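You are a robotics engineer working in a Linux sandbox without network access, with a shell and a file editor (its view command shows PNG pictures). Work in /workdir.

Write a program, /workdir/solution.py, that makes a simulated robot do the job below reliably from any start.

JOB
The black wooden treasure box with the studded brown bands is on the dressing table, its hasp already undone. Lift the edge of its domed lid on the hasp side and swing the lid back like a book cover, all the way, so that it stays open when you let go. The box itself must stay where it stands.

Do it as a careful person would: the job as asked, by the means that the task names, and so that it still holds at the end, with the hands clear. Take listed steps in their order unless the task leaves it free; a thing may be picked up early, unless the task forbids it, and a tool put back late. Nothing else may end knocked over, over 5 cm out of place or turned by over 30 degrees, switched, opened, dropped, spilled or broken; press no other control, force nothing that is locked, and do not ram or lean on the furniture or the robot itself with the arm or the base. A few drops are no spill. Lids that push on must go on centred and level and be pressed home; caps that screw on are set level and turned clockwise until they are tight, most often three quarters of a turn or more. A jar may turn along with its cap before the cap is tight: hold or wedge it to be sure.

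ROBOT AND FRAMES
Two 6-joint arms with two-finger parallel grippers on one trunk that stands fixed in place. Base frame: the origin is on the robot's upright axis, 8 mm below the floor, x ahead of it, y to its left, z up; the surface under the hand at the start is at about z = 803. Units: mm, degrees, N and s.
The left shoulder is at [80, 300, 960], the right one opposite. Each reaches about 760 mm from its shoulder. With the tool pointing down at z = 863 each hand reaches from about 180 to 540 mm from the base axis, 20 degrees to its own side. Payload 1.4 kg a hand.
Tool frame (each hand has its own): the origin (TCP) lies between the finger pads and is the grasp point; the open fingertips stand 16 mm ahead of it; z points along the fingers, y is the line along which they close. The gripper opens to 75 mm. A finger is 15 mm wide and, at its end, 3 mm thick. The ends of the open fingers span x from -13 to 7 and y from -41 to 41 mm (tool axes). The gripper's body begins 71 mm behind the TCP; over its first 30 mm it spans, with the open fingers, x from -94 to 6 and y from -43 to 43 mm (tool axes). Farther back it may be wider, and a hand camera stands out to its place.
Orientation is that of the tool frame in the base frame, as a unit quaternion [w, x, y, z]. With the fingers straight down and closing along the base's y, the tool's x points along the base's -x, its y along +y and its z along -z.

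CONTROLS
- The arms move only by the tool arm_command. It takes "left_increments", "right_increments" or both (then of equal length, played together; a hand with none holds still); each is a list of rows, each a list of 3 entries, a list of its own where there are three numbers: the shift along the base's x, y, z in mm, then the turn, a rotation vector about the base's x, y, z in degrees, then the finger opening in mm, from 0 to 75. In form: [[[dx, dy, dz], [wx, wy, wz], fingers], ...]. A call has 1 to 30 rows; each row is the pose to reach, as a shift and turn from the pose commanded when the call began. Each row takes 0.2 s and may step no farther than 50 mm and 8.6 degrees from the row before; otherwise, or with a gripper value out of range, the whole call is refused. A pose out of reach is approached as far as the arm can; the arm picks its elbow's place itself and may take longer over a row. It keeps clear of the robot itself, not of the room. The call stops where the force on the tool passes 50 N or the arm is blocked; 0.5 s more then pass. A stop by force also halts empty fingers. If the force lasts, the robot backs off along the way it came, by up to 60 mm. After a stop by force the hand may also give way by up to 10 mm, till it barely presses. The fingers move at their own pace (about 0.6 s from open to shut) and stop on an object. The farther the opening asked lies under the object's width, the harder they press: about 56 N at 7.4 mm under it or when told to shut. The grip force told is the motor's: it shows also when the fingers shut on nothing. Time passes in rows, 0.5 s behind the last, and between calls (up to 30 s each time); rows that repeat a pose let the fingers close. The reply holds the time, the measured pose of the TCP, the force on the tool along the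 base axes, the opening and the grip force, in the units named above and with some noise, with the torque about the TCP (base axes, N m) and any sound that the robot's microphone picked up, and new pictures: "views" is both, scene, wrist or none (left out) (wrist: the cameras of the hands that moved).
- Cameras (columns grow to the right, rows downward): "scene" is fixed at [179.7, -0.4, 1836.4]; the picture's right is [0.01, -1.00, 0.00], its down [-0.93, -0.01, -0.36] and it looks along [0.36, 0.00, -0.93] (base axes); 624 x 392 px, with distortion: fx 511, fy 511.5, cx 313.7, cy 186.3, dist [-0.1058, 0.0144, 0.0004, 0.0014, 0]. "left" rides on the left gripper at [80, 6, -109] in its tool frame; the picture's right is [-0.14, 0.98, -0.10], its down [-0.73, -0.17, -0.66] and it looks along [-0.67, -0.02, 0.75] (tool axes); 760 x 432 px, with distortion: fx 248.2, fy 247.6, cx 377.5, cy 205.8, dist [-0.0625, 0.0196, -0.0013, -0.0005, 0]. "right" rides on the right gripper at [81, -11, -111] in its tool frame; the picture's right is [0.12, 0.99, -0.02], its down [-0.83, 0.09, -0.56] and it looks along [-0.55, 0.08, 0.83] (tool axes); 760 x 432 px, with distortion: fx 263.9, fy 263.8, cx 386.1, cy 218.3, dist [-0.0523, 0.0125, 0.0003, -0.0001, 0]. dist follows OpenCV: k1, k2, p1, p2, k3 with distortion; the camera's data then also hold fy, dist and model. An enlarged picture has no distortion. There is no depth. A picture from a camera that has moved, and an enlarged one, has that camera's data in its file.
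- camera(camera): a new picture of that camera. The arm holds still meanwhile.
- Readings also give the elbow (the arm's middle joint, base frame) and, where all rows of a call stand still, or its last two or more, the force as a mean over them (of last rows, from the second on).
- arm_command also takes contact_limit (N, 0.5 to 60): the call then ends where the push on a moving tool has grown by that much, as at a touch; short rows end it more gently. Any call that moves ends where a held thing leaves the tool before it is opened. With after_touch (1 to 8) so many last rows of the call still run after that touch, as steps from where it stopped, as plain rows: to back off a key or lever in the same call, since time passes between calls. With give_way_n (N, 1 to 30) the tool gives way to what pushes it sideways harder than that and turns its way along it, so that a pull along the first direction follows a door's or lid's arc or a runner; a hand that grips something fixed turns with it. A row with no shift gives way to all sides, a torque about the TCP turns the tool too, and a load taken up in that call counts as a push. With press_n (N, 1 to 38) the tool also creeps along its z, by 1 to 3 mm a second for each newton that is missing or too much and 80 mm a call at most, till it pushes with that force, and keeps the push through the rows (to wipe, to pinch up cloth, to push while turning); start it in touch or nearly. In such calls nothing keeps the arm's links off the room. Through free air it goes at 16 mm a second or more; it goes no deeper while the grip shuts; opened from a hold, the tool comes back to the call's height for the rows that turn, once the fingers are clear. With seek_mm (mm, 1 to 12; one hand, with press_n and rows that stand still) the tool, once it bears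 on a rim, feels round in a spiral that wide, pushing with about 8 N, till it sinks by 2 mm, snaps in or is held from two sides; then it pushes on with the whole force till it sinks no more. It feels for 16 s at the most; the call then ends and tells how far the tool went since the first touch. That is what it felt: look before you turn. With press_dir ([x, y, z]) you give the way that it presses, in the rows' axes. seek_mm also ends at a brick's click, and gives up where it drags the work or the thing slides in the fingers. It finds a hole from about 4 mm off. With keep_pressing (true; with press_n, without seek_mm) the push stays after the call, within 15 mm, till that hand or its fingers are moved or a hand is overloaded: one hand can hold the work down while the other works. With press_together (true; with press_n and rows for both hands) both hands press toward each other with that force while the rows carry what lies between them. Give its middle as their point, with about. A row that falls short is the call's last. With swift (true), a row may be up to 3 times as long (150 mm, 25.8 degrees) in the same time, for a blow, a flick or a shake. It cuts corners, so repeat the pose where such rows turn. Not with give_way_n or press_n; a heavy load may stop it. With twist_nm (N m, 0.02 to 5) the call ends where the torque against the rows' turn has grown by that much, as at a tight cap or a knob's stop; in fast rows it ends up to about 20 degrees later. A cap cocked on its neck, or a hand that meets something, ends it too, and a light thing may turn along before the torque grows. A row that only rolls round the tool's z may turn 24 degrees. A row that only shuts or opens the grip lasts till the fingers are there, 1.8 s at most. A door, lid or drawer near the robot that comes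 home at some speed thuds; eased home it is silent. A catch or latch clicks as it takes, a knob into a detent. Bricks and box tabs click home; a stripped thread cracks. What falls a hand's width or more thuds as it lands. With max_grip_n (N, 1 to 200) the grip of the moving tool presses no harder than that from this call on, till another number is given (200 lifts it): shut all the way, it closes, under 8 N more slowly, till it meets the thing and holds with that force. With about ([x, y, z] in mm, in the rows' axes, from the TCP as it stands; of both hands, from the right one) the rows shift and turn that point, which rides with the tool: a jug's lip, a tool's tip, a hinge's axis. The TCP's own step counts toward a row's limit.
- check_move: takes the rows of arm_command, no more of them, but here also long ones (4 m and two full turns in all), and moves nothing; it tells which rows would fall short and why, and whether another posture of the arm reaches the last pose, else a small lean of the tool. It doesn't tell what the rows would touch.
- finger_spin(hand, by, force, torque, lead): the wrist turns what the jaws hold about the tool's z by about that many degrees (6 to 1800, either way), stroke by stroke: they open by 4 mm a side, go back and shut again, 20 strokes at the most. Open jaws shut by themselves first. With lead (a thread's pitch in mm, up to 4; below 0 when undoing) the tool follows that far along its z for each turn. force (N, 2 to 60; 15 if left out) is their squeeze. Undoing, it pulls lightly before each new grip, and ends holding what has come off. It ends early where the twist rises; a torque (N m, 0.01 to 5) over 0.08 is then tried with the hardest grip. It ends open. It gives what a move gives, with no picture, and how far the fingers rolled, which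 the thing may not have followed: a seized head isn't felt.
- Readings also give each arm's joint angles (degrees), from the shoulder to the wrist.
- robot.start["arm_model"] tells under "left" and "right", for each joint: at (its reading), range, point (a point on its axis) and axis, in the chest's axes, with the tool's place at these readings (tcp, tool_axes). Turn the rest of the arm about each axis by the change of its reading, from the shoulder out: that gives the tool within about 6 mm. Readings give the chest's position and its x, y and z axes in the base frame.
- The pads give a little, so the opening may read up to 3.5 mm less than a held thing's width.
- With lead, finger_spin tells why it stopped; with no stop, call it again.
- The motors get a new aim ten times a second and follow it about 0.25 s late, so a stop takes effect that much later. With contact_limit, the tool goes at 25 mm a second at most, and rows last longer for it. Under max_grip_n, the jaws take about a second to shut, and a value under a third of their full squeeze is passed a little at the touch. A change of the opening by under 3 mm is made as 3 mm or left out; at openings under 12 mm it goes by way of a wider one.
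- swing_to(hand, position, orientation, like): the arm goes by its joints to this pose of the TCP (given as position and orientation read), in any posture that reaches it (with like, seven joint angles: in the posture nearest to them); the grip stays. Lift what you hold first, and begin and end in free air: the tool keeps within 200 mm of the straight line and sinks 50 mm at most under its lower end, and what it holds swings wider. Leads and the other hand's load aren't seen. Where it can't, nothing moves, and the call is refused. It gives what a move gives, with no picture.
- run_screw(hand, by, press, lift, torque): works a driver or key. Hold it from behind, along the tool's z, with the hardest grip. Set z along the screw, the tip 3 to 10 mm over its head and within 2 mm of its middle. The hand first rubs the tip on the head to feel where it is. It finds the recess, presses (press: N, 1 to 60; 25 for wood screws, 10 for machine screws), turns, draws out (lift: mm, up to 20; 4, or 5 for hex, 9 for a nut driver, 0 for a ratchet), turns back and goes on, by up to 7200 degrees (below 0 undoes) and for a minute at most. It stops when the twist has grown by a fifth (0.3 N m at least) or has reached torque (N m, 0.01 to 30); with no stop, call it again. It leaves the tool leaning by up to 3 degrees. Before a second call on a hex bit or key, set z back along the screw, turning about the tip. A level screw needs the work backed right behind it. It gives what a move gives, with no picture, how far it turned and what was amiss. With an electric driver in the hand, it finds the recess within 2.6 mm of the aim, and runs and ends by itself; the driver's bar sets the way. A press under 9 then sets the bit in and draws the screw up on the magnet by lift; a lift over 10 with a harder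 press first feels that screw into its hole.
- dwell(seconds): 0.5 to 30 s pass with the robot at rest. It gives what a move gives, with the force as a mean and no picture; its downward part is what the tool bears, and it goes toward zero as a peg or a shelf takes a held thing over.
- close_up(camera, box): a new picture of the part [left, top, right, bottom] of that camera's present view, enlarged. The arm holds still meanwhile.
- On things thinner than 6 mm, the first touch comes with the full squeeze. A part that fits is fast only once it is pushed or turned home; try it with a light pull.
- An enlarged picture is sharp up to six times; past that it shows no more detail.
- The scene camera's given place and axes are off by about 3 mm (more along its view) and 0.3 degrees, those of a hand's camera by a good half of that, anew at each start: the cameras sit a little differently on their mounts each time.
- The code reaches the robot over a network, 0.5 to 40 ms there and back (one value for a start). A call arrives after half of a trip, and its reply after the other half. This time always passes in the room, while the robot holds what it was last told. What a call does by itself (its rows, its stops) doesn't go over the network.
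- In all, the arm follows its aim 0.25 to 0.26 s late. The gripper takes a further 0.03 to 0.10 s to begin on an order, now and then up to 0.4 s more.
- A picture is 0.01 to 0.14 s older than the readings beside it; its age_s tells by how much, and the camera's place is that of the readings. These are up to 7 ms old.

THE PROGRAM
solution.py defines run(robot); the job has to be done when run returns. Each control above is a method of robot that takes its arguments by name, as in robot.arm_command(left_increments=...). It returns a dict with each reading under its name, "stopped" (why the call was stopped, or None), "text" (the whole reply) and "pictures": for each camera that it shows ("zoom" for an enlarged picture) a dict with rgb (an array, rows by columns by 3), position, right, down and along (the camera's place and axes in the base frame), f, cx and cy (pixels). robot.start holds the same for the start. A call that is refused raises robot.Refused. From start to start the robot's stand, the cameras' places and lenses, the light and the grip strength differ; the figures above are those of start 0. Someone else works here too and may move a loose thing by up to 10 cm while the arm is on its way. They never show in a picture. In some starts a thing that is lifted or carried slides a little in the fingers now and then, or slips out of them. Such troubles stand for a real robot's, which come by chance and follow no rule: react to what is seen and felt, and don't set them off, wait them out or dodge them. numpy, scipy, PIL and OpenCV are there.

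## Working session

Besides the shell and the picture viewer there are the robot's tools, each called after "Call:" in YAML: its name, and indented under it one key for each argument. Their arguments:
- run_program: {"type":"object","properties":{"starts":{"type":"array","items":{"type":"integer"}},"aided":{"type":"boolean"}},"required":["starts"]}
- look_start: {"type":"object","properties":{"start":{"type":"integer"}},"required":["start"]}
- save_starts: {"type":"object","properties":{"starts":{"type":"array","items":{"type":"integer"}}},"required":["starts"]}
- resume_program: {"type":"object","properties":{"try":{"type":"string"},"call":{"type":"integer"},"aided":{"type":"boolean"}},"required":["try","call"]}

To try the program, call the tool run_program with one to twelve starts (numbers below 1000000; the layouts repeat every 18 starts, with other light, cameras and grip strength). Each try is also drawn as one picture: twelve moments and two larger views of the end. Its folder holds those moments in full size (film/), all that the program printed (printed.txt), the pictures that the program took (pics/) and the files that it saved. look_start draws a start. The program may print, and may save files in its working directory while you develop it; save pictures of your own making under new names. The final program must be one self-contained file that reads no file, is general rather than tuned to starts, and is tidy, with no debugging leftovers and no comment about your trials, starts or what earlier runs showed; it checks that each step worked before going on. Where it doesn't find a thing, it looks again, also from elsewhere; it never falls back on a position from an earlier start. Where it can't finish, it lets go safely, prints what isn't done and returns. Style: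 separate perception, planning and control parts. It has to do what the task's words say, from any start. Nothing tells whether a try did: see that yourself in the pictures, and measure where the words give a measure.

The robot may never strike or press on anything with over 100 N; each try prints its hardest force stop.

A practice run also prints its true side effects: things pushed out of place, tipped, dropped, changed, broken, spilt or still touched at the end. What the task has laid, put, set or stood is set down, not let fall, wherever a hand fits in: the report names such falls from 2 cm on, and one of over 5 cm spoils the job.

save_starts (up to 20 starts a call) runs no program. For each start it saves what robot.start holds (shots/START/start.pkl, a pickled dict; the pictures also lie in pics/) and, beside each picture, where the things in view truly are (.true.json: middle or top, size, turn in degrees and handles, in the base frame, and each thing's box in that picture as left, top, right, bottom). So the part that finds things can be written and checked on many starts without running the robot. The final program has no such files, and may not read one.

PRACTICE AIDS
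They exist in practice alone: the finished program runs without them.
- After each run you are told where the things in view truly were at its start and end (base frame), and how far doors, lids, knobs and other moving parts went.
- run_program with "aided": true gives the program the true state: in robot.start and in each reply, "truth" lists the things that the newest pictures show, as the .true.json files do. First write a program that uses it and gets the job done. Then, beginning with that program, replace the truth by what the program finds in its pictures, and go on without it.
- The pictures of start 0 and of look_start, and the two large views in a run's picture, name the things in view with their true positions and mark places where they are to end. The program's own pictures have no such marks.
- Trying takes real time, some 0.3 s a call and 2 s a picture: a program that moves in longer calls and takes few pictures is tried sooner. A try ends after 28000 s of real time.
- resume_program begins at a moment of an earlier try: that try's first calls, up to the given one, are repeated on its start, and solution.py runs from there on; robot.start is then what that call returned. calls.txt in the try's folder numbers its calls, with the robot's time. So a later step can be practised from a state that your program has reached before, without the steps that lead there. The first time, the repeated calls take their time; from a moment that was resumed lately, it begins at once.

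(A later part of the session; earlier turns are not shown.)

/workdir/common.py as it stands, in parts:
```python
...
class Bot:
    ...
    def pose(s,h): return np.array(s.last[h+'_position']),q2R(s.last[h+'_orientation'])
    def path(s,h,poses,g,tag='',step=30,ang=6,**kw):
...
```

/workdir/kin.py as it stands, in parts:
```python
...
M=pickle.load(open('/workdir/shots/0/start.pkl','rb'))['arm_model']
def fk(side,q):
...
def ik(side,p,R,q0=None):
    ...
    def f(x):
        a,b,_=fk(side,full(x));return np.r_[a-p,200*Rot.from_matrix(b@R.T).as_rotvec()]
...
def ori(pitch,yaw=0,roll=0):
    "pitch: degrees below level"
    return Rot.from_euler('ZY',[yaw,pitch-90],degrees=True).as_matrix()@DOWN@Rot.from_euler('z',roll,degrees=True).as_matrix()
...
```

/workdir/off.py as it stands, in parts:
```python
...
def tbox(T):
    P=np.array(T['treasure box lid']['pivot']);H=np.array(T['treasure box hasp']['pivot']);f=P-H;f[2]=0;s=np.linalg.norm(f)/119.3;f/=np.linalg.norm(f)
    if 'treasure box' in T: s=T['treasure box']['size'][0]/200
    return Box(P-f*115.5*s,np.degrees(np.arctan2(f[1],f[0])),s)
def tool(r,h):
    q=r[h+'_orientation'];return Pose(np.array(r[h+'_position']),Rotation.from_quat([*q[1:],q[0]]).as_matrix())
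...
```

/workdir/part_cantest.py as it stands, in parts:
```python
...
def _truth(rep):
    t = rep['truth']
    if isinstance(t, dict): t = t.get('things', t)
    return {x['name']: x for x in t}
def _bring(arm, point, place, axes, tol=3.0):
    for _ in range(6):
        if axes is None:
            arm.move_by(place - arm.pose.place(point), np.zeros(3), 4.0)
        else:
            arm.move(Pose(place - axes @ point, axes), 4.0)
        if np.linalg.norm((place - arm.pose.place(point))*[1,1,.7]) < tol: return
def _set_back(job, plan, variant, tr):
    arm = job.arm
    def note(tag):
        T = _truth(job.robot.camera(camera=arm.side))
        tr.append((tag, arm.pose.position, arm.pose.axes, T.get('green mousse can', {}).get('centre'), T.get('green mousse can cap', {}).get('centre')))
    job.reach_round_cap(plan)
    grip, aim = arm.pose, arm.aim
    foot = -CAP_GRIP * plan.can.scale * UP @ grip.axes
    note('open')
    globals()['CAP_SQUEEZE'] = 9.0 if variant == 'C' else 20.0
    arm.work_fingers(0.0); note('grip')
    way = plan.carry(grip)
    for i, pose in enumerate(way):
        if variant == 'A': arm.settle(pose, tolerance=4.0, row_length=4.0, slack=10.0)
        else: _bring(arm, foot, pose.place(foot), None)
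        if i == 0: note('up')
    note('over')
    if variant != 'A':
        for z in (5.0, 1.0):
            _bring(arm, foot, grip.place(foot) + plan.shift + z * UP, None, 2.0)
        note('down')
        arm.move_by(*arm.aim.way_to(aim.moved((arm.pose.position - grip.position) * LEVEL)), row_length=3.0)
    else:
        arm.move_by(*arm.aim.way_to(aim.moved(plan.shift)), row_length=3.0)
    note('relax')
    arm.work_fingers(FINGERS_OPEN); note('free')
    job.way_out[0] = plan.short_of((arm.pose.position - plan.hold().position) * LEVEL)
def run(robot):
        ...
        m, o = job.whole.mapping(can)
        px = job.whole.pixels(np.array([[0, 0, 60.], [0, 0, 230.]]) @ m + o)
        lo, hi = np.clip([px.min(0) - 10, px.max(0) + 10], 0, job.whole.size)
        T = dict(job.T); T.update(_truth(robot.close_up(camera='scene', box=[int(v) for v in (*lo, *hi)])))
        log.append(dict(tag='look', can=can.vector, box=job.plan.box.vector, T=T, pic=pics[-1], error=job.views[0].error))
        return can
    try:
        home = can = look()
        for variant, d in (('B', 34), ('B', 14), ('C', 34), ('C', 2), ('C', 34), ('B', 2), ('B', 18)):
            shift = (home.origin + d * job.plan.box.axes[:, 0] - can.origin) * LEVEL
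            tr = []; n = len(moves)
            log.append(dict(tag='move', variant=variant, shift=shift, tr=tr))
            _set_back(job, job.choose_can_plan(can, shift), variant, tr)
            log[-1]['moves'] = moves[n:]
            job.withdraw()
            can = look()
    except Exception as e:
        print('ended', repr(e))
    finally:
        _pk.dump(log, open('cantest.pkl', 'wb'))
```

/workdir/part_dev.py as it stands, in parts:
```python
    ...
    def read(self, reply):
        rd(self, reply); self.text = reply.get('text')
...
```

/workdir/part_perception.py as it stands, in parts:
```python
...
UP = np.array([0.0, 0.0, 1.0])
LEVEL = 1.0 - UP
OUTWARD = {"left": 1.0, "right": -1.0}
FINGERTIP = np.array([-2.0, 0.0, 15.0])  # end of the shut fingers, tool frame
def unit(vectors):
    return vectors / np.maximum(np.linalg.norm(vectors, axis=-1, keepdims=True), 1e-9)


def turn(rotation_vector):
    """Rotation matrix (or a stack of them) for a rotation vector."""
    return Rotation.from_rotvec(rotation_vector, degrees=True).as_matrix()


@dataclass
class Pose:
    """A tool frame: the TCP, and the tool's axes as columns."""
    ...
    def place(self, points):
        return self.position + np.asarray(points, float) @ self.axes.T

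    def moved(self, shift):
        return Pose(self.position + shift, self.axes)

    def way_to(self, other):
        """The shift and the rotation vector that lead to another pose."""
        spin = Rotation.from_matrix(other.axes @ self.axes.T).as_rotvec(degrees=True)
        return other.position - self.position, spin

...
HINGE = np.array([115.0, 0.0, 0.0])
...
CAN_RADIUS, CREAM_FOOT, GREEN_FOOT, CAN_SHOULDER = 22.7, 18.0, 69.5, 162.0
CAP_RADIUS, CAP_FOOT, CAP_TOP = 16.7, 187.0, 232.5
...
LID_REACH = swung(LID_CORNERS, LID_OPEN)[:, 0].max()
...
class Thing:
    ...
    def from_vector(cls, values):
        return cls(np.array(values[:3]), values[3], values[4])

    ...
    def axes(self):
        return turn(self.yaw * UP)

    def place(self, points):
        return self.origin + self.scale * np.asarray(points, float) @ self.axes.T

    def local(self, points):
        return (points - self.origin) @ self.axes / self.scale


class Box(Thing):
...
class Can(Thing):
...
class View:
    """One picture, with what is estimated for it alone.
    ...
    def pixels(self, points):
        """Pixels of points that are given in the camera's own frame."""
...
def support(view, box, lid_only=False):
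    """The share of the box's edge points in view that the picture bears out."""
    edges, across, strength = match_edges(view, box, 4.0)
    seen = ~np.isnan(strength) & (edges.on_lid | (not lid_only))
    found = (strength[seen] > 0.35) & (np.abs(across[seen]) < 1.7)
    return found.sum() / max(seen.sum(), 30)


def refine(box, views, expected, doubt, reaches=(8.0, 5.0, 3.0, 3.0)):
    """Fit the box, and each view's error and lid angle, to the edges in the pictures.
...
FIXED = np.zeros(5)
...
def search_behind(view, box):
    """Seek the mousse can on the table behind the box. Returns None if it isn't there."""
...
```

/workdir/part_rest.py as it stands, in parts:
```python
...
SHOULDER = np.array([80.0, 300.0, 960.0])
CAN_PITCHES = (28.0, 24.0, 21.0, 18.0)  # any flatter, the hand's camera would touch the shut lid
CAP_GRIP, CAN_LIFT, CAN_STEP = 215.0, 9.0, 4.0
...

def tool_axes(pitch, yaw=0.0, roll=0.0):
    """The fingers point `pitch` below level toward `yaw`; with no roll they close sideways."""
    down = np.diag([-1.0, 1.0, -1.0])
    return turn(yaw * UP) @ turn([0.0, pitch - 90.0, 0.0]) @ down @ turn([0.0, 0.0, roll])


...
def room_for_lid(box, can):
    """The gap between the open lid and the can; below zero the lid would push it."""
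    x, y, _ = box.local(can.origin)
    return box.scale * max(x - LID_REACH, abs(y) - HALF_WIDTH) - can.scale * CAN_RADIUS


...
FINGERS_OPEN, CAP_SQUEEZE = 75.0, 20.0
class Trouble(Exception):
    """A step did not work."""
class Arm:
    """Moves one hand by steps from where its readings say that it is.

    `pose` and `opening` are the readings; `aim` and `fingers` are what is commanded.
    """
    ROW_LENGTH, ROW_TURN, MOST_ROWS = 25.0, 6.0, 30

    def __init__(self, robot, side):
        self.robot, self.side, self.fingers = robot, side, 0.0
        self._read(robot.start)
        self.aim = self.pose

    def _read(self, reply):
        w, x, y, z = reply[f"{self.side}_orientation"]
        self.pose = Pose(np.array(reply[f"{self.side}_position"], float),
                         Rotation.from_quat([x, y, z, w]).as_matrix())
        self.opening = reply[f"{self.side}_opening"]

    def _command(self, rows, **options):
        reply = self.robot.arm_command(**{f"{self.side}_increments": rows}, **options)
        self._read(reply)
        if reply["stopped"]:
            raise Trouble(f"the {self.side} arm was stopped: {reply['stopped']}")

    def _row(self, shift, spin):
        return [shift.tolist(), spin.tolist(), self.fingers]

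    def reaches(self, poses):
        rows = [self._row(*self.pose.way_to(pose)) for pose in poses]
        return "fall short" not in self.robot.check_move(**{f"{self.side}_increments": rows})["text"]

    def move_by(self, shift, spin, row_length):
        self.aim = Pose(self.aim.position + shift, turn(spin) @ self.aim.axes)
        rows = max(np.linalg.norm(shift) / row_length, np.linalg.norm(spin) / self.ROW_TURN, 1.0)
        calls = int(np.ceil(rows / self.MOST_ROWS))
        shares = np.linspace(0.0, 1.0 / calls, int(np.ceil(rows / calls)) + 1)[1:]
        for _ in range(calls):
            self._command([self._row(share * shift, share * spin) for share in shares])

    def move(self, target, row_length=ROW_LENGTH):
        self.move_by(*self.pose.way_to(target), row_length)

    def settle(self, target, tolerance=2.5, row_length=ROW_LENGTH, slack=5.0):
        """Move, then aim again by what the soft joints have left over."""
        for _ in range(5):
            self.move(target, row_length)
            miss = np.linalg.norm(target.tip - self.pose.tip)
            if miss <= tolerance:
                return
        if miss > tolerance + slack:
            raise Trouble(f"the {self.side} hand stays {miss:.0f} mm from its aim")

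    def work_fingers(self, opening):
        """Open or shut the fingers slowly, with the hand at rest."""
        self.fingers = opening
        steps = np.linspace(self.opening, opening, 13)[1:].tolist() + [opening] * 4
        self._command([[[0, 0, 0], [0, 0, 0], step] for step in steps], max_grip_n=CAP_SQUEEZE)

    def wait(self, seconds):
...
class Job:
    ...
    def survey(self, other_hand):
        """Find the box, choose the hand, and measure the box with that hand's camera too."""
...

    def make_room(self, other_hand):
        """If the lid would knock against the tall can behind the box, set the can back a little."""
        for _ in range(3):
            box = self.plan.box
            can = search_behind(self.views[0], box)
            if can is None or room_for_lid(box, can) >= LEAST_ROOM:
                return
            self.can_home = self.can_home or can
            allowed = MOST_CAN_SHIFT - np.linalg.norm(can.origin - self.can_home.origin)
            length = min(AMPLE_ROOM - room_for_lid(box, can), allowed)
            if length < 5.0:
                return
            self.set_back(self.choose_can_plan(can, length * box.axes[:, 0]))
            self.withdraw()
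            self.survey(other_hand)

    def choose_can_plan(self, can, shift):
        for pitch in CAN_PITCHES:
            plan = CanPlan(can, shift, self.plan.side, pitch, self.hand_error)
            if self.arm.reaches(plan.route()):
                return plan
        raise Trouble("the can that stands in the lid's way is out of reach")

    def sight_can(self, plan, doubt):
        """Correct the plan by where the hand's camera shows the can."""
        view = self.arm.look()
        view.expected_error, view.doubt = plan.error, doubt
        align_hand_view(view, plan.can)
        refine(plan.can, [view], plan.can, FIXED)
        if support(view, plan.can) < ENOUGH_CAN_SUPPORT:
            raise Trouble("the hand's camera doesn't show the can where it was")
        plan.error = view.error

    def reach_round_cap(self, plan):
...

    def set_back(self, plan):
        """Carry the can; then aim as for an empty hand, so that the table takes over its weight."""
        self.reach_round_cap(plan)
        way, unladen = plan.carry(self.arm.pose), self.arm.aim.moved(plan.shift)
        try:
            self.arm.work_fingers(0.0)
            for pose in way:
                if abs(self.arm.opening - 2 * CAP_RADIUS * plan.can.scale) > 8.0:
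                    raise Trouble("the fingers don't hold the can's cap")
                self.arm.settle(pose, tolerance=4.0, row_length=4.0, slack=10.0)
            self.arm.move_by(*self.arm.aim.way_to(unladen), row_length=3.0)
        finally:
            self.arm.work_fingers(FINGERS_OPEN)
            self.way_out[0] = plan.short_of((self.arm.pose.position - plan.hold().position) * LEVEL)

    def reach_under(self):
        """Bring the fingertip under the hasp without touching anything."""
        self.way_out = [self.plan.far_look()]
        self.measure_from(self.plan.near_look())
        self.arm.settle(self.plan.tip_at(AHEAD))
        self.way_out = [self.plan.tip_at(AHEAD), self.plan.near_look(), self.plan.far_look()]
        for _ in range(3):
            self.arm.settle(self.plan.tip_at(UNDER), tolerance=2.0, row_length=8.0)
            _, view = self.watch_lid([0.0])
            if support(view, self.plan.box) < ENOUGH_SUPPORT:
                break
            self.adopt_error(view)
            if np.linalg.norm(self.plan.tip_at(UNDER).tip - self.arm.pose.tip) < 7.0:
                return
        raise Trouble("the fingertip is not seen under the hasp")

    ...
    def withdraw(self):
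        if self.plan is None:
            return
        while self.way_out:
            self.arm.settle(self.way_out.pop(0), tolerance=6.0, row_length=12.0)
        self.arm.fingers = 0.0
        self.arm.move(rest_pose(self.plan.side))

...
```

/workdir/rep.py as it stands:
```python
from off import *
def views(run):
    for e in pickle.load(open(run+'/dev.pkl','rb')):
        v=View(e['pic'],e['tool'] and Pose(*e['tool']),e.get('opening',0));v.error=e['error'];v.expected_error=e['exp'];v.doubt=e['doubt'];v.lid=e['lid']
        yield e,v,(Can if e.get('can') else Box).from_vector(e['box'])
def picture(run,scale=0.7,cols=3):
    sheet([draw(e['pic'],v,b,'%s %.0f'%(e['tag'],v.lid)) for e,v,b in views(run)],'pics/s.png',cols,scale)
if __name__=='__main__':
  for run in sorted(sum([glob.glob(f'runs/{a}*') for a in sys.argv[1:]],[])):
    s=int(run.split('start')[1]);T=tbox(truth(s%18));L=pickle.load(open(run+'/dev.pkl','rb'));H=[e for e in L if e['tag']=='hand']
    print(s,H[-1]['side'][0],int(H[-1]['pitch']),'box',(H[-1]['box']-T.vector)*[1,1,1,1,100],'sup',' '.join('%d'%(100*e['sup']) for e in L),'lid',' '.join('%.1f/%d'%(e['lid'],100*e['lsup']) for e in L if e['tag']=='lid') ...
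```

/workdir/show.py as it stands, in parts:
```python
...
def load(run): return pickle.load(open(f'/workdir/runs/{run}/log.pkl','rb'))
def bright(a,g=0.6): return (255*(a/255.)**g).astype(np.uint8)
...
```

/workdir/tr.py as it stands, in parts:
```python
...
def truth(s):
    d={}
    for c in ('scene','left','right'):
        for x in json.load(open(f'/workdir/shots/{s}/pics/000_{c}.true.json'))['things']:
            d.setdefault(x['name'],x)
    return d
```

```bash
cd /workdir && cat > can8.py <<'E'
from rep import *
import kin
from multiprocessing import Pool
def overviews():
    for run in glob.glob('runs/010_*'):
        s=int(run.split('start')[1]);T,pics=pickle.load(open(run+'/survey.pkl','rb'));yield s%18,pics[2]['zoom']
    for run in glob.glob('runs/00[89]_*')+glob.glob('runs/013_*'):
        s=int(run.split('start')[1]);yield s%18,pickle.load(open(run+'/dev.pkl','rb'))[0]['pic']
def one(a):
    s,pic=a;b=tbox(truth(s));v=View(pic);refine(b,[v],b,FIXED,(10,6,4,3));c=search_behind(v,b);return s,b.vector,c.vector,support(v,c)
if not os.path.exists('cans.pkl'):
    with Pool(4) as p: pickle.dump(sorted(p.map(one,list(dict(overviews()).items())),key=lambda x:x[0]),open('cans.pkl','wb'))
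m=kin.M['left'];print(np.array(m['point']).round().tolist(),np.round(m['tcp']),m['at'],m['range'])
P=np.array(m['point']);l1=np.linalg.norm(P[3]-P[1]);l2=np.linalg.norm(P[4]-P[3]);L=np.linalg.norm(np.array(m['tcp'])-P[4]);print(l1,l2,L)
for s,b,c,sup in pickle.load(open('cans.pkl','rb')):
    b=Box.from_vector(b);c=Can.from_vector(c);room=(b.local(c.origin)[0]-LID_REACH)*b.scale-CAN_RADIUS*c.scale
    d=np.clip(16-room,0,39);sg=1 if c.origin[1]>0 else -1;side='left' if sg>0 else 'right';out=[]
    p=c.place(215*UP)+d*b.axes[:,0]+9*UP;a=unit((p-[80,300*sg,0])*LEVEL)
    for pitch in (28,24,21,18,14,10):
        q,e=kin.ik(side,p,kin.ori(pitch,np.degrees(np.arctan2(a[1],a[0]))));pts=kin.fk(side,q)[2]
        R=kin.ori(pitch,np.degrees(np.arctan2(a[1],a[0])));w=p+R@(np.array(m['tool_axes'])@(P[4]-np.array(m['tcp'])))
        out.append('%3.0f(%2.0f)'%(l1+l2-np.linalg.norm(w-pts[1]),q[3]))
    print('%2d'%s,'sup %.2f room %3.0f d %2.0f'%(sup,room,d),'boxy %4.0f'%b.origin[1],p.round(),*out)
E
OMP_NUM_THREADS=1 python3 can8.py
```

```text
[[60.0, 300.0, -41.0], [80.0, 300.0, 0.0], [80.0, 300.0, 0.0], [198.0, 301.0, 236.0], [440.0, 302.0, 166.0], [480.0, 302.0, 92.0], [441.0, 302.0, 57.0]] [397. 301. -74.] [-0.26, 26.52, 0.0, 93.32, 59.93, 89.6, -0.28] [[-148.0, 173.0], [-88.0, 118.0], [0.0, 0.0], [2.0, 175.0], [-88.0, 88.0], [2.0, 178.0], [-118.0, 118.0]]
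263.99071953385027 252.25187809013434 244.33393133169204
 0 sup 0.85 room   6 d 10 boxy   67 [ 722.  118. 1036.] -10(14)   5(29)  15(42)  26(50)  38(58)  50(65)
 1 sup 0.78 room  26 d  0 boxy   27 [741.  42. 999.] -35(14) -21(14) -11(14)  -1(14)  10(37)  21(47)
 2 sup 0.90 room -25 d 39 boxy   51 [ 697.   42. 1050.] -17(14)  -2(14)   9(35)  19(45)  32(55)  44(62)
 3 sup 0.90 room -11 d 27 boxy   -6 [ 683.    0. 1021.]  -8(14)   6(32)  17(43)  27(51)  39(59)  51(65)
 4 sup 1.00 room -15 d 31 boxy   59 [ 723.  121. 1013.]  -1(14)  14(41)  25(49)  34(56)  47(63)  58(69)
 5 sup 0.90 room  -7 d 23 boxy  -57 [727. -23. 916.]  -5(14)   7(33)  16(42)  24(49)  34(55)  42(60)
 6 sup 0.90 room -19 d 35 boxy  -73 [733. -81. 926.]   6(31)  19(45)  28(51)  36(57)  46(62)  54(67)
 7 sup 0.88 room  13 d  3 boxy  -54 [695. -18. 948.]  13(40)  26(51)  36(57)  45(62)  55(67)  64(72)
 8 sup 0.76 room  -1 d 17 boxy   65 [ 658.  105. 1054.]  32(55)  48(64)  59(69)  70(74)  84(80)  97(85)
 9 sup 0.93 room  19 d  0 boxy   42 [753.  77. 919.] -12(14)   1(19)   9(36)  17(44)  27(51)  35(56)
10 sup 0.97 room   1 d 15 boxy   91 [ 642.  117. 1042.]  54(67)  70(74)  81(79)  92(83) 106(88) 118(93)
11 sup 0.88 room  -4 d 20 boxy  -66 [ 669. -106.  962.]  62(70)  76(77)  86(81)  95(84) 106(89) 116(92)
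12 sup 0.82 room  10 d  6 boxy -133 [ 717. -138.  923.]  37(58)  50(65)  59(69)  67(73)  77(77)  86(81)
13 sup 0.91 room  31 d  0 boxy  -29 [753.  17. 924.] -33(14) -20(14) -12(14)  -3(14)   6(32)  15(41)
14 sup 0.97 room -11 d 27 boxy   46 [718.  81. 929.]  19(45)  32(55)  41(60)  50(65)  60(70)  68(73)
15 sup 0.84 room  10 d  6 boxy  -24 [ 714.  -35. 1051.] -35(14) -20(14)  -9(14)   2(23)  15(41)  27(51)
16 sup 0.82 room  32 d  0 boxy  -44 [751.   0. 907.] -34(14) -22(14) -13(14)  -6(14)   3(27)  11(38)
17 sup 0.73 room  34 d  0 boxy   48 [736.  97. 940.]   5(30)  18(44)  27(51)  36(57)  46(63)  55(67)
```

```bash
cd /workdir && ls runs/015_start204/film runs/015_start204/pics | tr '\n' ' ' | cut -c1-700; python3 - <<'E'
from rep import *
import json,re
run='runs/015_start204';F=sorted(glob.glob(run+'/film/*.png')+glob.glob(run+'/film/*.jpg'));M=pickle.load(open(run+'/moves.pkl','rb'))
J=json.load(open(sorted(glob.glob(run+'/pics/*scene.json'))[0]));print(list(J))
f=F[8];a=cv2.imread(f)[...,::-1].copy();print(f,a.shape)
J['rgb']=a
if 'f' not in J: J['f']=J['fx']
v=View(J);t=np.array([float(m[5].split()[1]) for m in M]);m=M[int(np.abs(t-112).argmin())];print(t[np.abs(t-112)<4]);P=Pose(m[2],m[3])
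k=6;c=v.pixels((P.place([50,0,-80])-v.position)@v.axes).astype(int)-45
b=cv2.resize(np.ascontiguousarray(bright(a))[c[1]:c[1]+90,c[0]:c[0]+100],None,fx=k,fy=k,interpolation=cv2.INTER_CUBIC)
for q,col in (([80,0,-110],(255,0,0)),([100,0,-110],(0,255,0)),([120,0,-110],(0,255,0)),([80,0,-130],(0,0,255)),([-2,0,15],(255,255,0))):
    p=(v.pixels((P.place(q)-v.position)@v.axes)-c+.5)*k;cv2.circle(b,tuple(int(x) for x in p),3,col,-1)
cv2.imwrite('pics/s.png',b[...,::-1])
E
```

```text
runs/015_start204/film: 00_0s.png 01_17s.png 02_30s.png 03_46s.png 04_63s.png 05_75s.png 06_88s.png 07_97s.png 08_112s.png 09_133s.png 10_149s.png 11_164s.png  runs/015_start204/pics: 000_left.json 000_left.png 000_right.json 000_right.png 000_scene.json 000_scene.png 003_scene.json 003_scene.png 004_zoom.json 004_zoom.png 009_right.json 009_right.png 015_right.json 015_right.png 023_right.json 023_right.png 026_right.json 026_right.png 051_right.json 051_right.png 053_right.json 053_right.png 065_scene.json 065_scene.png 066_zoom.json 066_zoom.png 071_right.json 071_right.png 076_right.json 076_right.png 080_right.json 080_right.png 082_scene.json 082_scene.png 083_zoom.json 083_zoom.png 08
['position', 'right', 'down', 'along', 'f', 'cx', 'cy', 'fy', 'dist', 'model', 'age_s']
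runs/015_start204/film/08_112s.png (400, 640, 3)
[112.2 114.7]
```

View /workdir/pics/s.png

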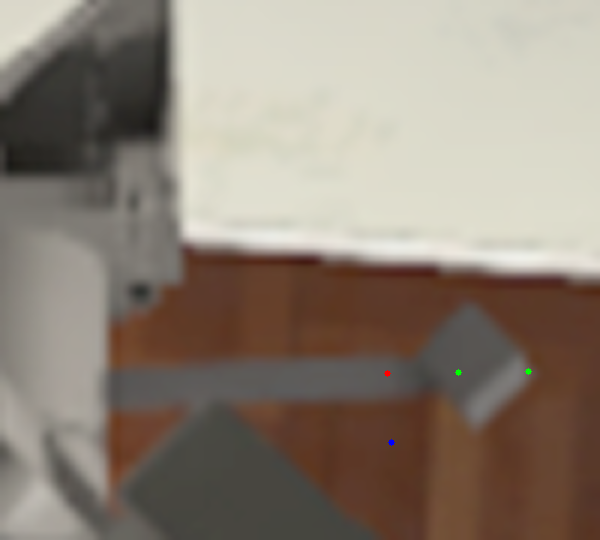

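```bash
cd /workdir && cp old/part_rest_014.py part_rest.py && python3 - <<'E'
s=open('part_rest.py').read()
def rep(a,b):
    global s
    assert s.count(a)==1,(s.count(a),a)
    s=s.replace(a,b)
def between(a,b,new):
    global s
    i=s.index(a);j=s.index(b,i);s=s[:i]+new+s[j:]
between('CAN_PITCHES = ','\n\ndef tool_axes','''CAN_PITCHES = (26.0, 22.0, 18.0, 15.0, 12.0)  # any flatter, the hand's camera would touch the shut lid
CAP_GRIP, CAN_LIFT, CAN_STEP = 218.0, 12.0, 4.0
SPARE_REACH = 28.0  # the soft joints have to be aimed beyond where they are to go
LEAST_ROOM, AMPLE_ROOM = 8.0, 16.0  # between the open lid and the can, which even a graze may topple
CAN_SHIFT, MOST_CAN_SHIFT = 38.0, 45.0  # the most to aim for, and the most to leave it at
''')
between('@dataclass\nclass CanPlan','# ----','''def shift_for_can(box, can, home):
    """The move that takes the can clear of the lid but not far from its home; None if it stands well."""
    length = np.clip(AMPLE_ROOM - room_for_lid(box, home), 0.0, CAN_SHIFT)
    needed = min(LEAST_ROOM, room_for_lid(box, home) + length - 3.0)
    strayed = (can.origin - home.origin) * LEVEL
    if room_for_lid(box, can) >= needed and np.linalg.norm(strayed) <= MOST_CAN_SHIFT:
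        return None
    return length * box.axes[:, 0] - strayed


def steps(start, end):
    """Offsets in short steps from `start` (left out) to `end`."""
    return np.linspace(start, end, int(np.ceil(np.linalg.norm(end - start) / CAN_STEP)) + 1)[1:]


@dataclass
class CanPlan:
    """One hand's poses for taking the can by its cap and moving it by `shift`.

    `error` is the shift and turn from the hand's readings to where it truly is.
    """
    can: Can
    shift: np.ndarray
    side: str
    pitch: float
    error: np.ndarray

    @property
    def from_shoulder(self):
        return unit(self.can.place(CAP_GRIP * UP) - SHOULDER * [1.0, OUTWARD[self.side], 1.0])

    def hold(self, offset=0.0):
        """The hand in line with the arm, its jaws level round the cap, moved by `offset`."""
        ahead = unit(self.from_shoulder * LEVEL)
        levelling = turn(-(self.error[3:] @ ahead) * ahead)
        axes = levelling @ tool_axes(self.pitch, np.degrees(np.arctan2(ahead[1], ahead[0])))
        return Pose(self.can.place(CAP_GRIP * UP) + offset - self.error[:3], axes)

    def short_of(self, offset=0.0):
        return self.hold(offset - 65.0 * self.hold().axes[:, 2] + 5.0 * UP)

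    def carry(self):
        """The can's offsets on its way, close above the table."""
        return [CAN_LIFT * UP, *steps(CAN_LIFT * UP, CAN_LIFT * UP + self.shift)]

    def route(self, spare):
        beyond = spare * unit(self.from_shoulder + 0.3 * UP)
        return [self.short_of()] + [self.hold(offset + beyond) for offset in self.carry()]


''')
rep('''    `pose` and `opening` are the readings; `aim` and `fingers` are what is commanded.''','''    `pose` and `opening` are the readings; `fingers` is the opening that is commanded.''')
rep('''        self._read(robot.start)
        self.aim = self.pose
''','''        self._read(robot.start)
''')
between('    def move_by','    def work_fingers','''    def move(self, target, row_length=ROW_LENGTH):
        shift, spin = self.pose.way_to(target)
        rows = max(np.linalg.norm(shift) / row_length, np.linalg.norm(spin) / self.ROW_TURN, 1.0)
        calls = int(np.ceil(rows / self.MOST_ROWS))
        shares = np.linspace(0.0, 1.0 / calls, int(np.ceil(rows / calls)) + 1)[1:]
        for _ in range(calls):
            self._command([self._row(share * shift, share * spin) for share in shares])

    def settle(self, target, tolerance=2.5, row_length=ROW_LENGTH, slack=5.0, point=FINGERTIP):
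        """Move, then aim again by what the soft joints have left over at a point of the tool."""
        for _ in range(5):
            self.move(target, row_length)
            miss = np.linalg.norm(target.place(point) - self.pose.place(point))
            if miss <= tolerance:
                return
        if miss > tolerance + slack:
            raise Trouble(f"the {self.side} hand stays {miss:.0f} mm from its aim")

''')
between('    def make_room','    def sight_can','''    def make_room(self, other_hand):
        """If the lid would knock against the tall can behind the box, set the can back a little."""
        for _ in range(4):
            can = search_behind(self.views[0], self.plan.box)
            shift = can and shift_for_can(self.plan.box, can, self.can_home or can)
            if shift is None:
                return
            self.can_home = self.can_home or can
            self.move_can(self.choose_can_plan(can, shift))
            self.withdraw()
            self.survey(other_hand)
        raise Trouble("the can is not seen clear of the lid's way")

    def choose_can_plan(self, can, shift):
        """The steepest hand that has reach to spare, else the flattest."""
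        choices = [(pitch, SPARE_REACH) for pitch in CAN_PITCHES] + [(CAN_PITCHES[-1], 0.0)]
        for pitch, spare in choices:
            plan = CanPlan(can, shift, self.plan.side, pitch, self.hand_error)
            if self.arm.reaches(plan.route(spare)):
                return plan
        raise Trouble("the can that stands in the lid's way is out of reach")

''')
between('    def set_back','    def reach_under','''    def move_can(self, plan):
        """Carry the can, steering by its foot. Whatever happens, lower it before letting go."""
        self.reach_round_cap(plan)
        grip, offset = self.arm.pose, np.zeros(3)
        foot = -CAP_GRIP * plan.can.scale * UP @ grip.axes
        try:
            self.arm.work_fingers(0.0)
            for offset in plan.carry():
                if abs(self.arm.opening - 2 * CAP_RADIUS * plan.can.scale) > 8.0:
                    raise Trouble("the fingers don't hold the can's cap")
                self.arm.settle(grip.moved(offset), 4.0, CAN_STEP, slack=14.0, point=foot)
        finally:
            for lower in steps(offset, offset * LEVEL + 2.0 * UP):
                self.arm.settle(grip.moved(lower), 3.0, CAN_STEP, slack=np.inf, point=foot)
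            self.arm.move(self.arm.pose.moved(-5.0 * UP), CAN_STEP)
            self.arm.work_fingers(FINGERS_OPEN)
            self.way_out[0] = plan.short_of((self.arm.pose.position - plan.hold().position) * LEVEL)

''')
open('part_rest.py','w').write(s)

t=open('part_cantest.py').read()
i=t.index('def _bring');j=t.index('def run')
t=t[:i]+'''def _set_back(job, plan, variant, tr):
    arm = job.arm
    def note(tag):
        T = _truth(job.robot.camera(camera=arm.side))
        tr.append((tag, arm.pose.position, arm.pose.axes, T.get('green mousse can', {}).get('centre'), T.get('green mousse can cap', {}).get('centre')))
    def work(opening):
        note('down' if opening else 'open'); Arm.work_fingers(arm, opening)
        if opening: note('free')
    def settle(*a, **k):
        if k.get('slack') == np.inf and tr[-1][0] != 'over': note('over')
        Arm.settle(arm, *a, **k)
        if k.get('slack') == 14.0 and tr[-1][0] == 'open': note('up')
    arm.work_fingers, arm.settle = work, settle
    job.move_can(plan)
'''+t[j:]
t=t.replace("for variant, d in (('B', 34), ('B', 14), ('C', 34), ('C', 2), ('C', 34), ('B', 2), ('B', 18)):","D = np.linalg.norm(shift_for_can(job.plan.box, can, can))\n        for d in (D, 2, D, D - 12, D):")
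t=t.replace("            log.append(dict(tag='move', variant=variant,","            plan = job.choose_can_plan(can, shift); variant = plan.pitch\n            log.append(dict(tag='move', variant=variant,")
t=t.replace("_set_back(job, job.choose_can_plan(can, shift), variant, tr)","_set_back(job, plan, variant, tr); log[-1]['error'] = plan.error")
open('part_cantest.py','w').write(t)
E
cat > ct.py <<'E'
from rep import *
for run in sorted(sum([glob.glob(f'runs/{a}*') for a in sys.argv[1:]],[])):
    L=pickle.load(open(run+'/cantest.pkl','rb'));print(run);I=lambda v:' '.join('%d'%round(x) for x in v)
    for e in L:
        if e['tag']=='look':
            T=e['T'];c=T.get('green mousse can') or T.get('green mousse can cap');b=Box.from_vector(e['box']);k=Can.from_vector(e['can'])
            d=(k.origin-b.place(HINGE))@b.axes[:,0];P=np.array(T['treasure box lid']['pivot'])
            print('  room %.1f err %.1f'%(d-(LID_REACH-115)*b.scale-CAN_RADIUS*k.scale,d-(c['centre']-P)@b.axes[:,0] if c else np.nan),'pivot',I(P))
        else:
            t0=e['tr'][0];foot=-218*k.scale*UP@t0[2];r0=t0[1]+t0[2]@foot;f0=None;out=[]
            for tag,p,A,can,cap in e['tr']:
                s=''
                if can and cap:
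                    can,cap=np.array(can),np.array(cap);f=can+(can-cap)*0.9;f0=f if f0 is None else f0;s=I(f-f0)+' ln '+I((cap-can)[:2])
                out.append('%s %s / %s'%(tag,I(p+A@foot-r0),s))
            print(' p%d ask'%e['variant'],I(e['shift'][:2]),'n',len(e.get('moves',[])),'|',' | '.join(out[1:]),end='')
E
cat part_perception.py part_rest.py part_cantest.py > solution.py && python3 -c "import solution"
```

```text
(no output)
```

Call:
run_program:
  starts: [202,203,204,218]
  aided: true

```text
start 202: the program ran to its end; ended at 302 s after 278 calls; force stops 0; side effects: treasure lid was not taken as far as it goes; picture: runs/020_start202/film.png
truly, at the start (base frame, mm): treasure box lid middle [567.0, 66.0, 896.0], turned to -0.0 degrees (shut 0.0, open 100.0); speaker play button middle [567.0, 425.0, 824.0], slid to -0.0 (shut 0.0, open 2.0); speaker power button middle [562.0, 453.0, 824.0], slid to -0.0 (shut 0.0, open 2.0); portable radio speaker middle [589.0, 443.0, 802.0], turned -80.0 degrees; charging cable plug middle [497.0, -508.0, 786.0], turned 112.0 degrees; no smoking sign middle [571.0, -463.0, 783.0], turned -89.0 degrees; mascara cap middle [643.0, -384.0, 792.0], turned -63.0 degrees; treasure box hasp middle [480.0, 56.0, 890.0], turned to 100.0 degrees (shut 0.0, open 100.0); white charging cable middle [538.0, -523.0, 786.0]; lilac liner brush middle [676.0, 268.0, 886.0], turned -168.0 degrees; silver mascara middle [667.0, -370.0, 792.0], turned -63.0 degrees; no entry sign middle [596.0, -496.0, 784.0], turned -91.0 degrees; square perfume bottle middle [690.0, 348.0, 922.0], turned -78.0 degrees; treasure box middle [562.0, 66.0, 827.0], turned -84.0 degrees; square perfume bottle cap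 middle [690.0, 348.0, 968.0], turned -78.0 degrees; charging cable plug middle [561.0, -549.0, 788.0], turned -96.0 degrees
truly, at the end (base frame, mm): treasure box lid middle [567.0, 66.0, 896.0], turned to -0.0 degrees (shut 0.0, open 100.0); treasure box hasp middle [480.0, 56.0, 890.0], turned to 100.0 degrees (shut 0.0, open 100.0); treasure box middle [562.0, 66.0, 827.0], turned -84.0 degrees; lilac liner brush middle [676.0, 268.0, 886.0], turned -168.0 degrees; speaker play button middle [567.0, 425.0, 824.0], slid to -0.0 (shut 0.0, open 2.0); square perfume bottle cap middle [690.0, 348.0, 968.0], turned -78.0 degrees; round perfume bottle cap middle [721.0, 249.0, 1002.0], turned -88.0 degrees; square perfume bottle middle [690.0, 348.0, 922.0], turned -78.0 degrees; speaker power button middle [562.0, 453.0, 824.0], slid to -0.0 (shut 0.0, open 2.0); round perfume bottle middle [721.0, 249.0, 938.0], turned -88.0 degrees; green mousse can cap middle [722.0, 122.0, 1000.0], turned -60.0 degrees; charging cable plug middle [497.0, -508.0, 786.0], turned 112.0 degrees; portable radio speaker middle [589.0, 443.0, 802.0], turned -80.0 degrees; pink body mist cap middle [694.0, 397.0, 993.0], turned -56.0 degrees; pink body mist middle [694.0, 397.0, 934.0], turned -56.0 degrees; drop-shaped perfume bottle spray button middle [735.0, 313.0, 980.0], slid to -0.0 (shut 0.0, open 4.0)
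truly, parts that move: treasure box lid turns from 0 (shut) to 100 (open) degrees: -0 at the start, -0 to -0 on the way, -0 at the end; speaker play button slides from 0 (shut) to 2 (open) mm: -0 at the start, -0 to -0 on the way, -0 at the end; speaker power button slides from 0 (shut) to 2 (open) mm: -0 at the start, -0 to -0 on the way, -0 at the end; treasure box hasp turns from 0 (shut) to 100 (open) degrees: 100 at the start, 100 to 100 on the way, 100 at the end; curler handle turns from 0 (shut) to 15 (open) degrees: -0 at the start, -0 to -0 on the way, -0 at the end; wide table drawer slides from 0 (shut) to 288 (open) mm: -0 at the start, -0 to -0 on the way, -0 at the end; lotion pump slides from 0 (shut) to 9 (open) mm: -0 at the start, -0 to -0 on the way, -0 at the end; peach perfume bottle spray button slides from 0 (shut) to 4 (open) mm: -0 at the start, -0 to -0 on the way, -0 at the end

start 203: the program ran to its end; ended at 338 s after 313 calls; force stops 0; side effects: treasure lid was not taken as far as it goes; picture: runs/020_start203/film.png
truly, at the start (base frame, mm): treasure box lid middle [588.0, -54.0, 806.0], turned to -0.0 degrees (shut 0.0, open 100.0); treasure box hasp middle [514.0, -58.0, 800.0], turned to 100.0 degrees (shut 0.0, open 100.0); treasure box middle [584.0, -54.0, 747.0], turned -87.0 degrees; square perfume bottle cap middle [714.0, 192.0, 876.0], turned -82.0 degrees; green mousse can cap middle [705.0, -24.0, 905.0], turned -118.0 degrees; lilac liner brush middle [697.0, 122.0, 803.0], turned -171.0 degrees; round perfume bottle cap middle [736.0, 102.0, 907.0], turned -91.0 degrees; pink body mist cap middle [720.0, 236.0, 899.0], turned -60.0 degrees; square perfume bottle middle [714.0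, 192.0, 835.0], turned -82.0 degrees
truly, at the end (base frame, mm): treasure box lid middle [588.0, -54.0, 806.0], turned to -0.0 degrees (shut 0.0, open 100.0); treasure box hasp middle [514.0, -58.0, 800.0], turned to 100.0 degrees (shut 0.0, open 100.0); treasure box middle [584.0, -54.0, 747.0], turned -87.0 degrees; dry shampoo can cap middle [710.0, -268.0, 799.0], turned -124.0 degrees; roll-on cap middle [725.0, -237.0, 786.0], turned -122.0 degrees; dry shampoo can middle [710.0, -268.0, 749.0], turned -124.0 degrees; wide table drawer middle [582.0, -142.0, 629.0], slid to 0.0 (shut 0.0, open 260.0); roll-on deodorant middle [725.0, -237.0, 752.0], turned -122.0 degrees; deodorant spray button middle [769.0, -233.0, 877.0], slid to -0.0 (shut 0.0, open 3.0); deodorant stick cap middle [761.0, -173.0, 788.0], turned -127.0 degrees; small face mist cap middle [764.0, -271.0, 801.0], turned -122.0 degrees; white deodorant can middle [769.0, -233.0, 787.0], turned -120.0 degrees; powder jar lid middle [764.0, -328.0, 825.0], turned -87.0 degrees; powder jar middle [764.0, -328.0, 812.0], turned -87.0 degrees; deodorant stick middle [761.0, -173.0, 752.0], turned -127.0 degrees; small face mist middle [764.0, -271.0, 752.0], turned -122.0 degrees
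truly, parts that move: treasure box lid turns from 0 (shut) to 100 (open) degrees: -0 at the start, -0 to -0 on the way, -0 at the end; treasure box hasp turns from 0 (shut) to 100 (open) degrees: 100 at the start, 100 to 100 on the way, 100 at the end; wide table drawer slides from 0 (shut) to 260 (open) mm: 0 at the start, 0 to 0 on the way, 0 at the end; deodorant spray button slides from 0 (shut) to 3 (open) mm: -0 at the start, -0 to -0 on the way, -0 at the end; lotion pump slides from 0 (shut) to 8 (open) mm: -0 at the start, -0 to -0 on the way, -0 at the end; peach perfume bottle spray button slides from 0 (shut) to 4 (open) mm: -0 at the start, -0 to -0 on the way, -0 at the end; drop-shaped perfume bottle spray button slides from 0 (shut) to 4 (open) mm: -0 at the start, -0 to -0 on the way, -0 at the end

start 204: the program ran to its end; ended at 368 s after 319 calls; force stops 0; side effects: treasure box was pushed out of place; treasure lid was not taken as far as it goes; picture: runs/020_start204/film.png
truly, at the start (base frame, mm): treasure box lid middle [588.0, -77.0, 816.0], turned to -0.0 degrees (shut 0.0, open 100.0); treasure box hasp middle [509.0, -71.0, 811.0], turned to 100.0 degrees (shut 0.0, open 100.0); treasure box middle [583.0, -77.0, 755.0], turned -94.0 degrees; green mousse can cap middle [700.0, -77.0, 914.0], turned -82.0 degrees; dry shampoo can cap middle [643.0, -338.0, 806.0], turned -139.0 degrees; roll-on cap middle [660.0, -271.0, 793.0], turned -82.0 degrees
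truly, at the end (base frame, mm): treasure box lid middle [527.0, -105.0, 816.0], turned to -0.0 degrees (shut 0.0, open 100.0); treasure box hasp middle [451.0, -83.0, 811.0], turned to 100.0 degrees (shut 0.0, open 100.0); treasure box middle [522.0, -104.0, 755.0], turned -106.0 degrees; dry shampoo can cap middle [643.0, -338.0, 806.0], turned -139.0 degrees; roll-on cap middle [660.0, -271.0, 793.0], turned -82.0 degrees; wide table drawer middle [571.0, -165.0, 633.0], slid to -0.0 (shut 0.0, open 264.0); roll-on deodorant middle [660.0, -271.0, 758.0], turned -82.0 degrees; dry shampoo can middle [643.0, -338.0, 755.0], turned -139.0 degrees; deodorant spray button middle [747.0, -280.0, 885.0], slid to -0.0 (shut 0.0, open 3.0); green mousse can cap middle [735.0, -96.0, 914.0], turned -86.0 degrees; small face mist cap middle [738.0, -317.0, 808.0], turned -129.0 degrees; no smoking sign middle [503.0, -554.0, 715.0], turned -99.0 degrees; sun cream cap middle [752.0, -195.0, 799.0], turned -137.0 degrees; green mousse can middle [735.0, -96.0, 809.0], turned -86.0 degrees; charging cable plug middle [429.0, -581.0, 718.0], turned 101.0 degrees; white deodorant can middle [747.0, -280.0, 793.0], turned -127.0 degrees
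truly, parts that move: treasure box lid turns from 0 (shut) to 100 (open) degrees: -0 at the start, -0 to -0 on the way, -0 at the end; treasure box hasp turns from 0 (shut) to 100 (open) degrees: 100 at the start, 100 to 100 on the way, 100 at the end; speaker power button slides from 0 (shut) to 1 (open) mm: -0 at the start, -0 to -0 on the way, -0 at the end; speaker play button slides from 0 (shut) to 1 (open) mm: -0 at the start, -0 to -0 on the way, -0 at the end; wide table drawer slides from 0 (shut) to 264 (open) mm: -0 at the start, -0 to -0 on the way, -0 at the end; deodorant spray button slides from 0 (shut) to 3 (open) mm: -0 at the start, -0 to -0 on the way, -0 at the end; lotion pump slides from 0 (shut) to 8 (open) mm: -0 at the start, -0 to -0 on the way, -0 at the end; peach perfume bottle spray button slides from 0 (shut) to 4 (open) mm: -0 at the start, -0 to -0 on the way, -0 at the end

start 218: the program ran to its end; ended at 356 s after 337 calls; force stops 0; side effects: treasure box was pushed out of place; treasure lid was not taken as far as it goes; picture: runs/020_start218/film.png
truly, at the start (base frame, mm): treasure box lid middle [534.0, 47.0, 929.0], turned to -0.0 degrees (shut 0.0, open 100.0); mascara cap middle [517.0, -463.0, 824.0], turned -86.0 degrees; no smoking sign middle [447.0, -493.0, 812.0], turned -98.0 degrees; silver mascara middle [547.0, -459.0, 823.0], turned -86.0 degrees; charging cable plug middle [364.0, -526.0, 816.0], turned 102.0 degrees; dry shampoo can middle [616.0, -204.0, 857.0], turned -159.0 degrees; dry shampoo can cap middle [616.0, -204.0, 915.0], turned -159.0 degrees; no entry sign middle [467.0, -530.0, 813.0], turned -100.0 degrees; treasure box hasp middle [444.0, 52.0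, 922.0], turned to 100.0 degrees (shut 0.0, open 100.0); white charging cable middle [403.0, -548.0, 815.0]; portable radio speaker middle [622.0, 428.0, 832.0], turned -89.0 degrees; curler handle middle [638.0, -423.0, 923.0], turned to -0.0 degrees (shut 0.0, open 15.0); charging cable plug middle [422.0, -578.0, 817.0], turned -106.0 degrees; eyelash curler middle [646.0, -436.0, 935.0], turned -141.0 degrees; treasure box middle [529.0, 48.0, 858.0], turned -93.0 degrees; lilac liner brush middle [681.0, 234.0, 919.0], turned -177.0 degrees
truly, at the end (base frame, mm): treasure box lid middle [483.0, 73.0, 929.0], turned to -0.0 degrees (shut 0.0, open 100.0); treasure box hasp middle [396.0, 49.0, 922.0], turned to 100.0 degrees (shut 0.0, open 100.0); charging cable plug middle [364.0, -526.0, 816.0], turned 102.0 degrees; treasure box middle [478.0, 71.0, 858.0], turned -74.0 degrees; no smoking sign middle [447.0, -493.0, 812.0], turned -98.0 degrees; mascara cap middle [517.0, -463.0, 824.0], turned -86.0 degrees; white charging cable middle [403.0, -548.0, 815.0]; no entry sign middle [467.0, -530.0, 813.0], turned -100.0 degrees; silver mascara middle [547.0, -459.0, 823.0], turned -86.0 degrees; charging cable plug middle [422.0, -578.0, 817.0], turned -106.0 degrees; dry shampoo can cap middle [616.0, -204.0, 915.0], turned -159.0 degrees; curler handle middle [638.0, -423.0, 923.0], turned to -0.0 degrees (shut 0.0, open 15.0); dry shampoo can middle [616.0, -204.0, 857.0], turned -159.0 degrees; eyelash curler middle [646.0, -436.0, 935.0], turned -141.0 degrees; setting spray middle [682.0, -351.0, 972.0], turned -136.0 degrees; setting spray cap middle [682.0, -351.0, 1038.0], turned -136.0 degrees
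truly, parts that move: treasure box lid turns from 0 (shut) to 100 (open) degrees: -0 at the start, -0 to -0 on the way, -0 at the end; treasure box hasp turns from 0 (shut) to 100 (open) degrees: 100 at the start, 100 to 100 on the way, 100 at the end; curler handle turns from 0 (shut) to 15 (open) degrees: -0 at the start, -0 to -0 on the way, -0 at the end; speaker play button slides from 0 (shut) to 2 (open) mm: -0 at the start, -0 to -0 on the way, -0 at the end; speaker power button slides from 0 (shut) to 2 (open) mm: -0 at the start, -0 to -0 on the way, -0 at the end; lotion pump slides from 0 (shut) to 10 (open) mm: -0 at the start, -0 to -0 on the way, -0 at the end; peach perfume bottle spray button slides from 0 (shut) to 4 (open) mm: -0 at the start, -0 to -0 on the way, -0 at the end
```

```bash
cd /workdir && cat part_perception.py part_rest.py > solution.py; python3 ct.py 020
```

```text
runs/020_start202
  room -15.6 err 0.8 pivot 628 73 874
 p18 ask 31 4 n 25 | up 0 0 9 / -1 -1 8 ln 1 1 | over 31 3 10 / 29 1 9 ln 1 1 | down 34 4 2 / 31 2 1 ln 0 1 | free 47 0 12 / 32 2 0 ln 0 0  room 16.7 err 1.2 pivot 628 73 874
 p18 ask -32 -2 n 27 | up 2 0 9 / 1 0 7 ln 0 -1 | over -33 -2 12 / -34 1 10 ln 1 -1 | down -32 -3 5 / -33 0 4 ln 0 -1 | free -17 -7 16 / -33 0 0 ln 0 0  room -16.3 err 1.0 pivot 628 73 874
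 p18 ask 31 1 n 34 | up 0 0 7 / -1 2 6 ln 1 -1 | over 30 0 11 / 28 0 9 ln 1 0 | down 33 0 0 / 31 1 0 ln 0 0 | free 48 -4 12 / 31 1 0 ln 0 0  room 15.5 err 1.8 pivot 628 73 874
 p18 ask -13 -1 n 26 | up 1 0 9 / -2 3 5 ln 1 -1 | over -13 -1 13 / -14 1 10 ln 0 0 | down -10 -2 2 / -12 1 0 ln -1 0 | free 4 -5 12 / -12 1 0 ln 0 0  room 3.5 err 1.6 pivot 628 73 874
 p18 ask 11 1 n 28 | up 0 -1 10 / 1 0 10 ln 0 -1 | over 10 2 10 / 9 0 11 ln 1 -1 | down 12 0 1 / 13 0 1 ln -1 -1 | free 11 0 -1 / 12 -1 0 ln 0 0  room 14.6 err 1.0 pivot 628 73 874
runs/020_start203
  room -7.2 err 0.4 pivot 640 -51 787
 p12 ask 23 1 n 35 | up -8 -4 3 / -4 1 0 ln 0 0 | over 24 3 13 / 25 8 10 ln -2 -1 | down 26 3 4 / 28 7 1 ln -3 -1 | free 58 16 39 / 26 7 0 ln 0 0  room 20.5 err nan pivot 640 -51 787
 p12 ask -25 -7 n 34 | up -9 -3 2 / -3 -2 0 ln 0 1 | over -24 -7 12 / -19 -5 12 ln -3 -1 | down -22 -6 1 / -17 -2 1 ln -4 -2 | free 20 12 49 / -18 -3 0 ln 0 0  room 1.0 err 0.3 pivot 640 -51 787
 p12 ask 15 -2 n 24 | up -9 -2 2 / -4 0 0 ln 0 1 | over 17 -3 11 / 19 2 8 ln -3 -1 | down 18 -1 3 / 20 3 1 ln -3 -1 | free 56 14 45 / 19 2 0 ln 0 0  room 21.8 err nan pivot 640 -51 787
 p12 ask -17 -5 n 32 | up -9 -4 3 / -3 0 0 ln 0 0 | over -16 -5 13 / -11 -5 9 ln -3 0 | down -17 -4 4 / -13 -4 1 ln -3 0 | free 21 11 46 / -13 -3 0 ln 0 0  room 7.3 err 0.5 pivot 640 -51 787
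 p12 ask 9 -1 n 29 | up -8 -4 3 / -2 0 2 ln -1 0 | over 10 -1 13 / 12 3 10 ln -3 0 | down 12 1 4 / 15 4 1 ln -4 -1 | free 51 16 47 / 12 3 0 ln 0 0  room 20.4 err nan pivot 640 -51 787
runs/020_start204
  room -18.8 err -0.3 pivot 642 -81 796
 p18 ask 35 -3 n 30 | up -4 -1 9 / -5 -3 8 ln 2 0 | over 36 -2 11 / 35 -2 11 ln 0 -1 | down 39 -1 2 / 38 -1 2 ln -1 -1 | free 45 2 7 / 39 -1 0 ln 0 0  room 20.8 err 0.2 pivot 642 -81 796
 p15 ask -37 0 n 35 | up -2 -1 9 / -3 0 7 ln 1 0 | over -38 1 11 / -38 0 11 ln 0 0 | down -36 0 1 / -37 0 0 ln 0 0 | free -21 5 13 / -37 0 0 ln 0 0  room -16.0 err 0.3 pivot 642 -81 796
 p15 ask 32 -2 n 32 | up -4 1 8 / -2 0 5 ln 0 0 | over 32 -1 11 / 31 -1 10 ln 0 1 | down 35 -2 2 / 35 -2 2 ln -1 0 | free 45 0 9 / 35 -2 0 ln 0 0  room 19.3 err 0.5 pivot 642 -81 796
 p15 ask -14 1 n 41 | up -2 1 6 / -4 0 5 ln 2 0 | over -12 2 15 / -15 -1 0 ln 0 0 | down -5 3 9 / -15 -1 2 ln 2 1 | free -52 -14 -46 / -16 -1 0 ln 0 0  room 50.5 err 1.2 pivot 579 -120 796
 p18 ask 8 -9 n 31 | up 0 -1 9 / 1 -9 9 ln 0 3 | over 9 -9 11 / 9 -15 13 ln 0 2 | down 12 -8 0 / 14 -14 2 ln -2 2 | free 23 -5 9 / 14 -15 0 ln 0 0  room 69.4 err 2.0 pivot 579 -120 796
runs/020_start218
  room -23.9 err 0.5 pivot 597 44 906
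 p15 ask 38 -2 n 34 | up -8 1 3 / -10 0 0 ln 4 -1 | over 38 -1 12 / 34 -5 10 ln 2 0 | down 45 -5 2 / 42 -8 0 ln -1 1 | free 72 -15 35 / 42 -9 0 ln 0 0  room 18.5 err nan pivot 597 44 906
 p12 ask -39 8 n 32 | up -4 1 3 / -5 4 0 ln 2 -4 | over -40 8 12 / -43 9 8 ln 1 -3 | down -37 7 3 / -40 8 0 ln -1 -2 | free -4 -5 49 / -39 9 0 ln 0 0  room -21.4 err 0.1 pivot 597 44 906
 p15 ask 36 -2 n 32 | up -7 3 3 / -8 5 0 ln 3 -3 | over 34 -3 11 / 34 -2 9 ln 0 -2 | down 39 -2 3 / 37 -2 0 ln -1 -1 | free 64 -12 38 / 38 -1 0 ln 0 0  room 16.5 err nan pivot 597 44 906
 p12 ask -13 -2 n 47 | up -3 1 6 / -3 3 4 ln 1 -2 | over -10 -3 19 / -29 -6 2 ln 4 2 | down -2 -7 12 / -28 -7 1 ln 6 2 | free -25 2 -15 / -28 -5 0 ln 0 0  room 23.2 err nan pivot 543 90 906
 p15 ask 30 16 n 29 | up -7 2 1 / -10 2 0 ln 4 -2 | over 29 14 13 / 26 11 13 ln 1 0 | down 34 15 0 / 32 14 0 ln -1 -1 | free 65 5 33 / 32 13 0 ln 0 0  room 56.1 err nan pivot 543 90 906
```

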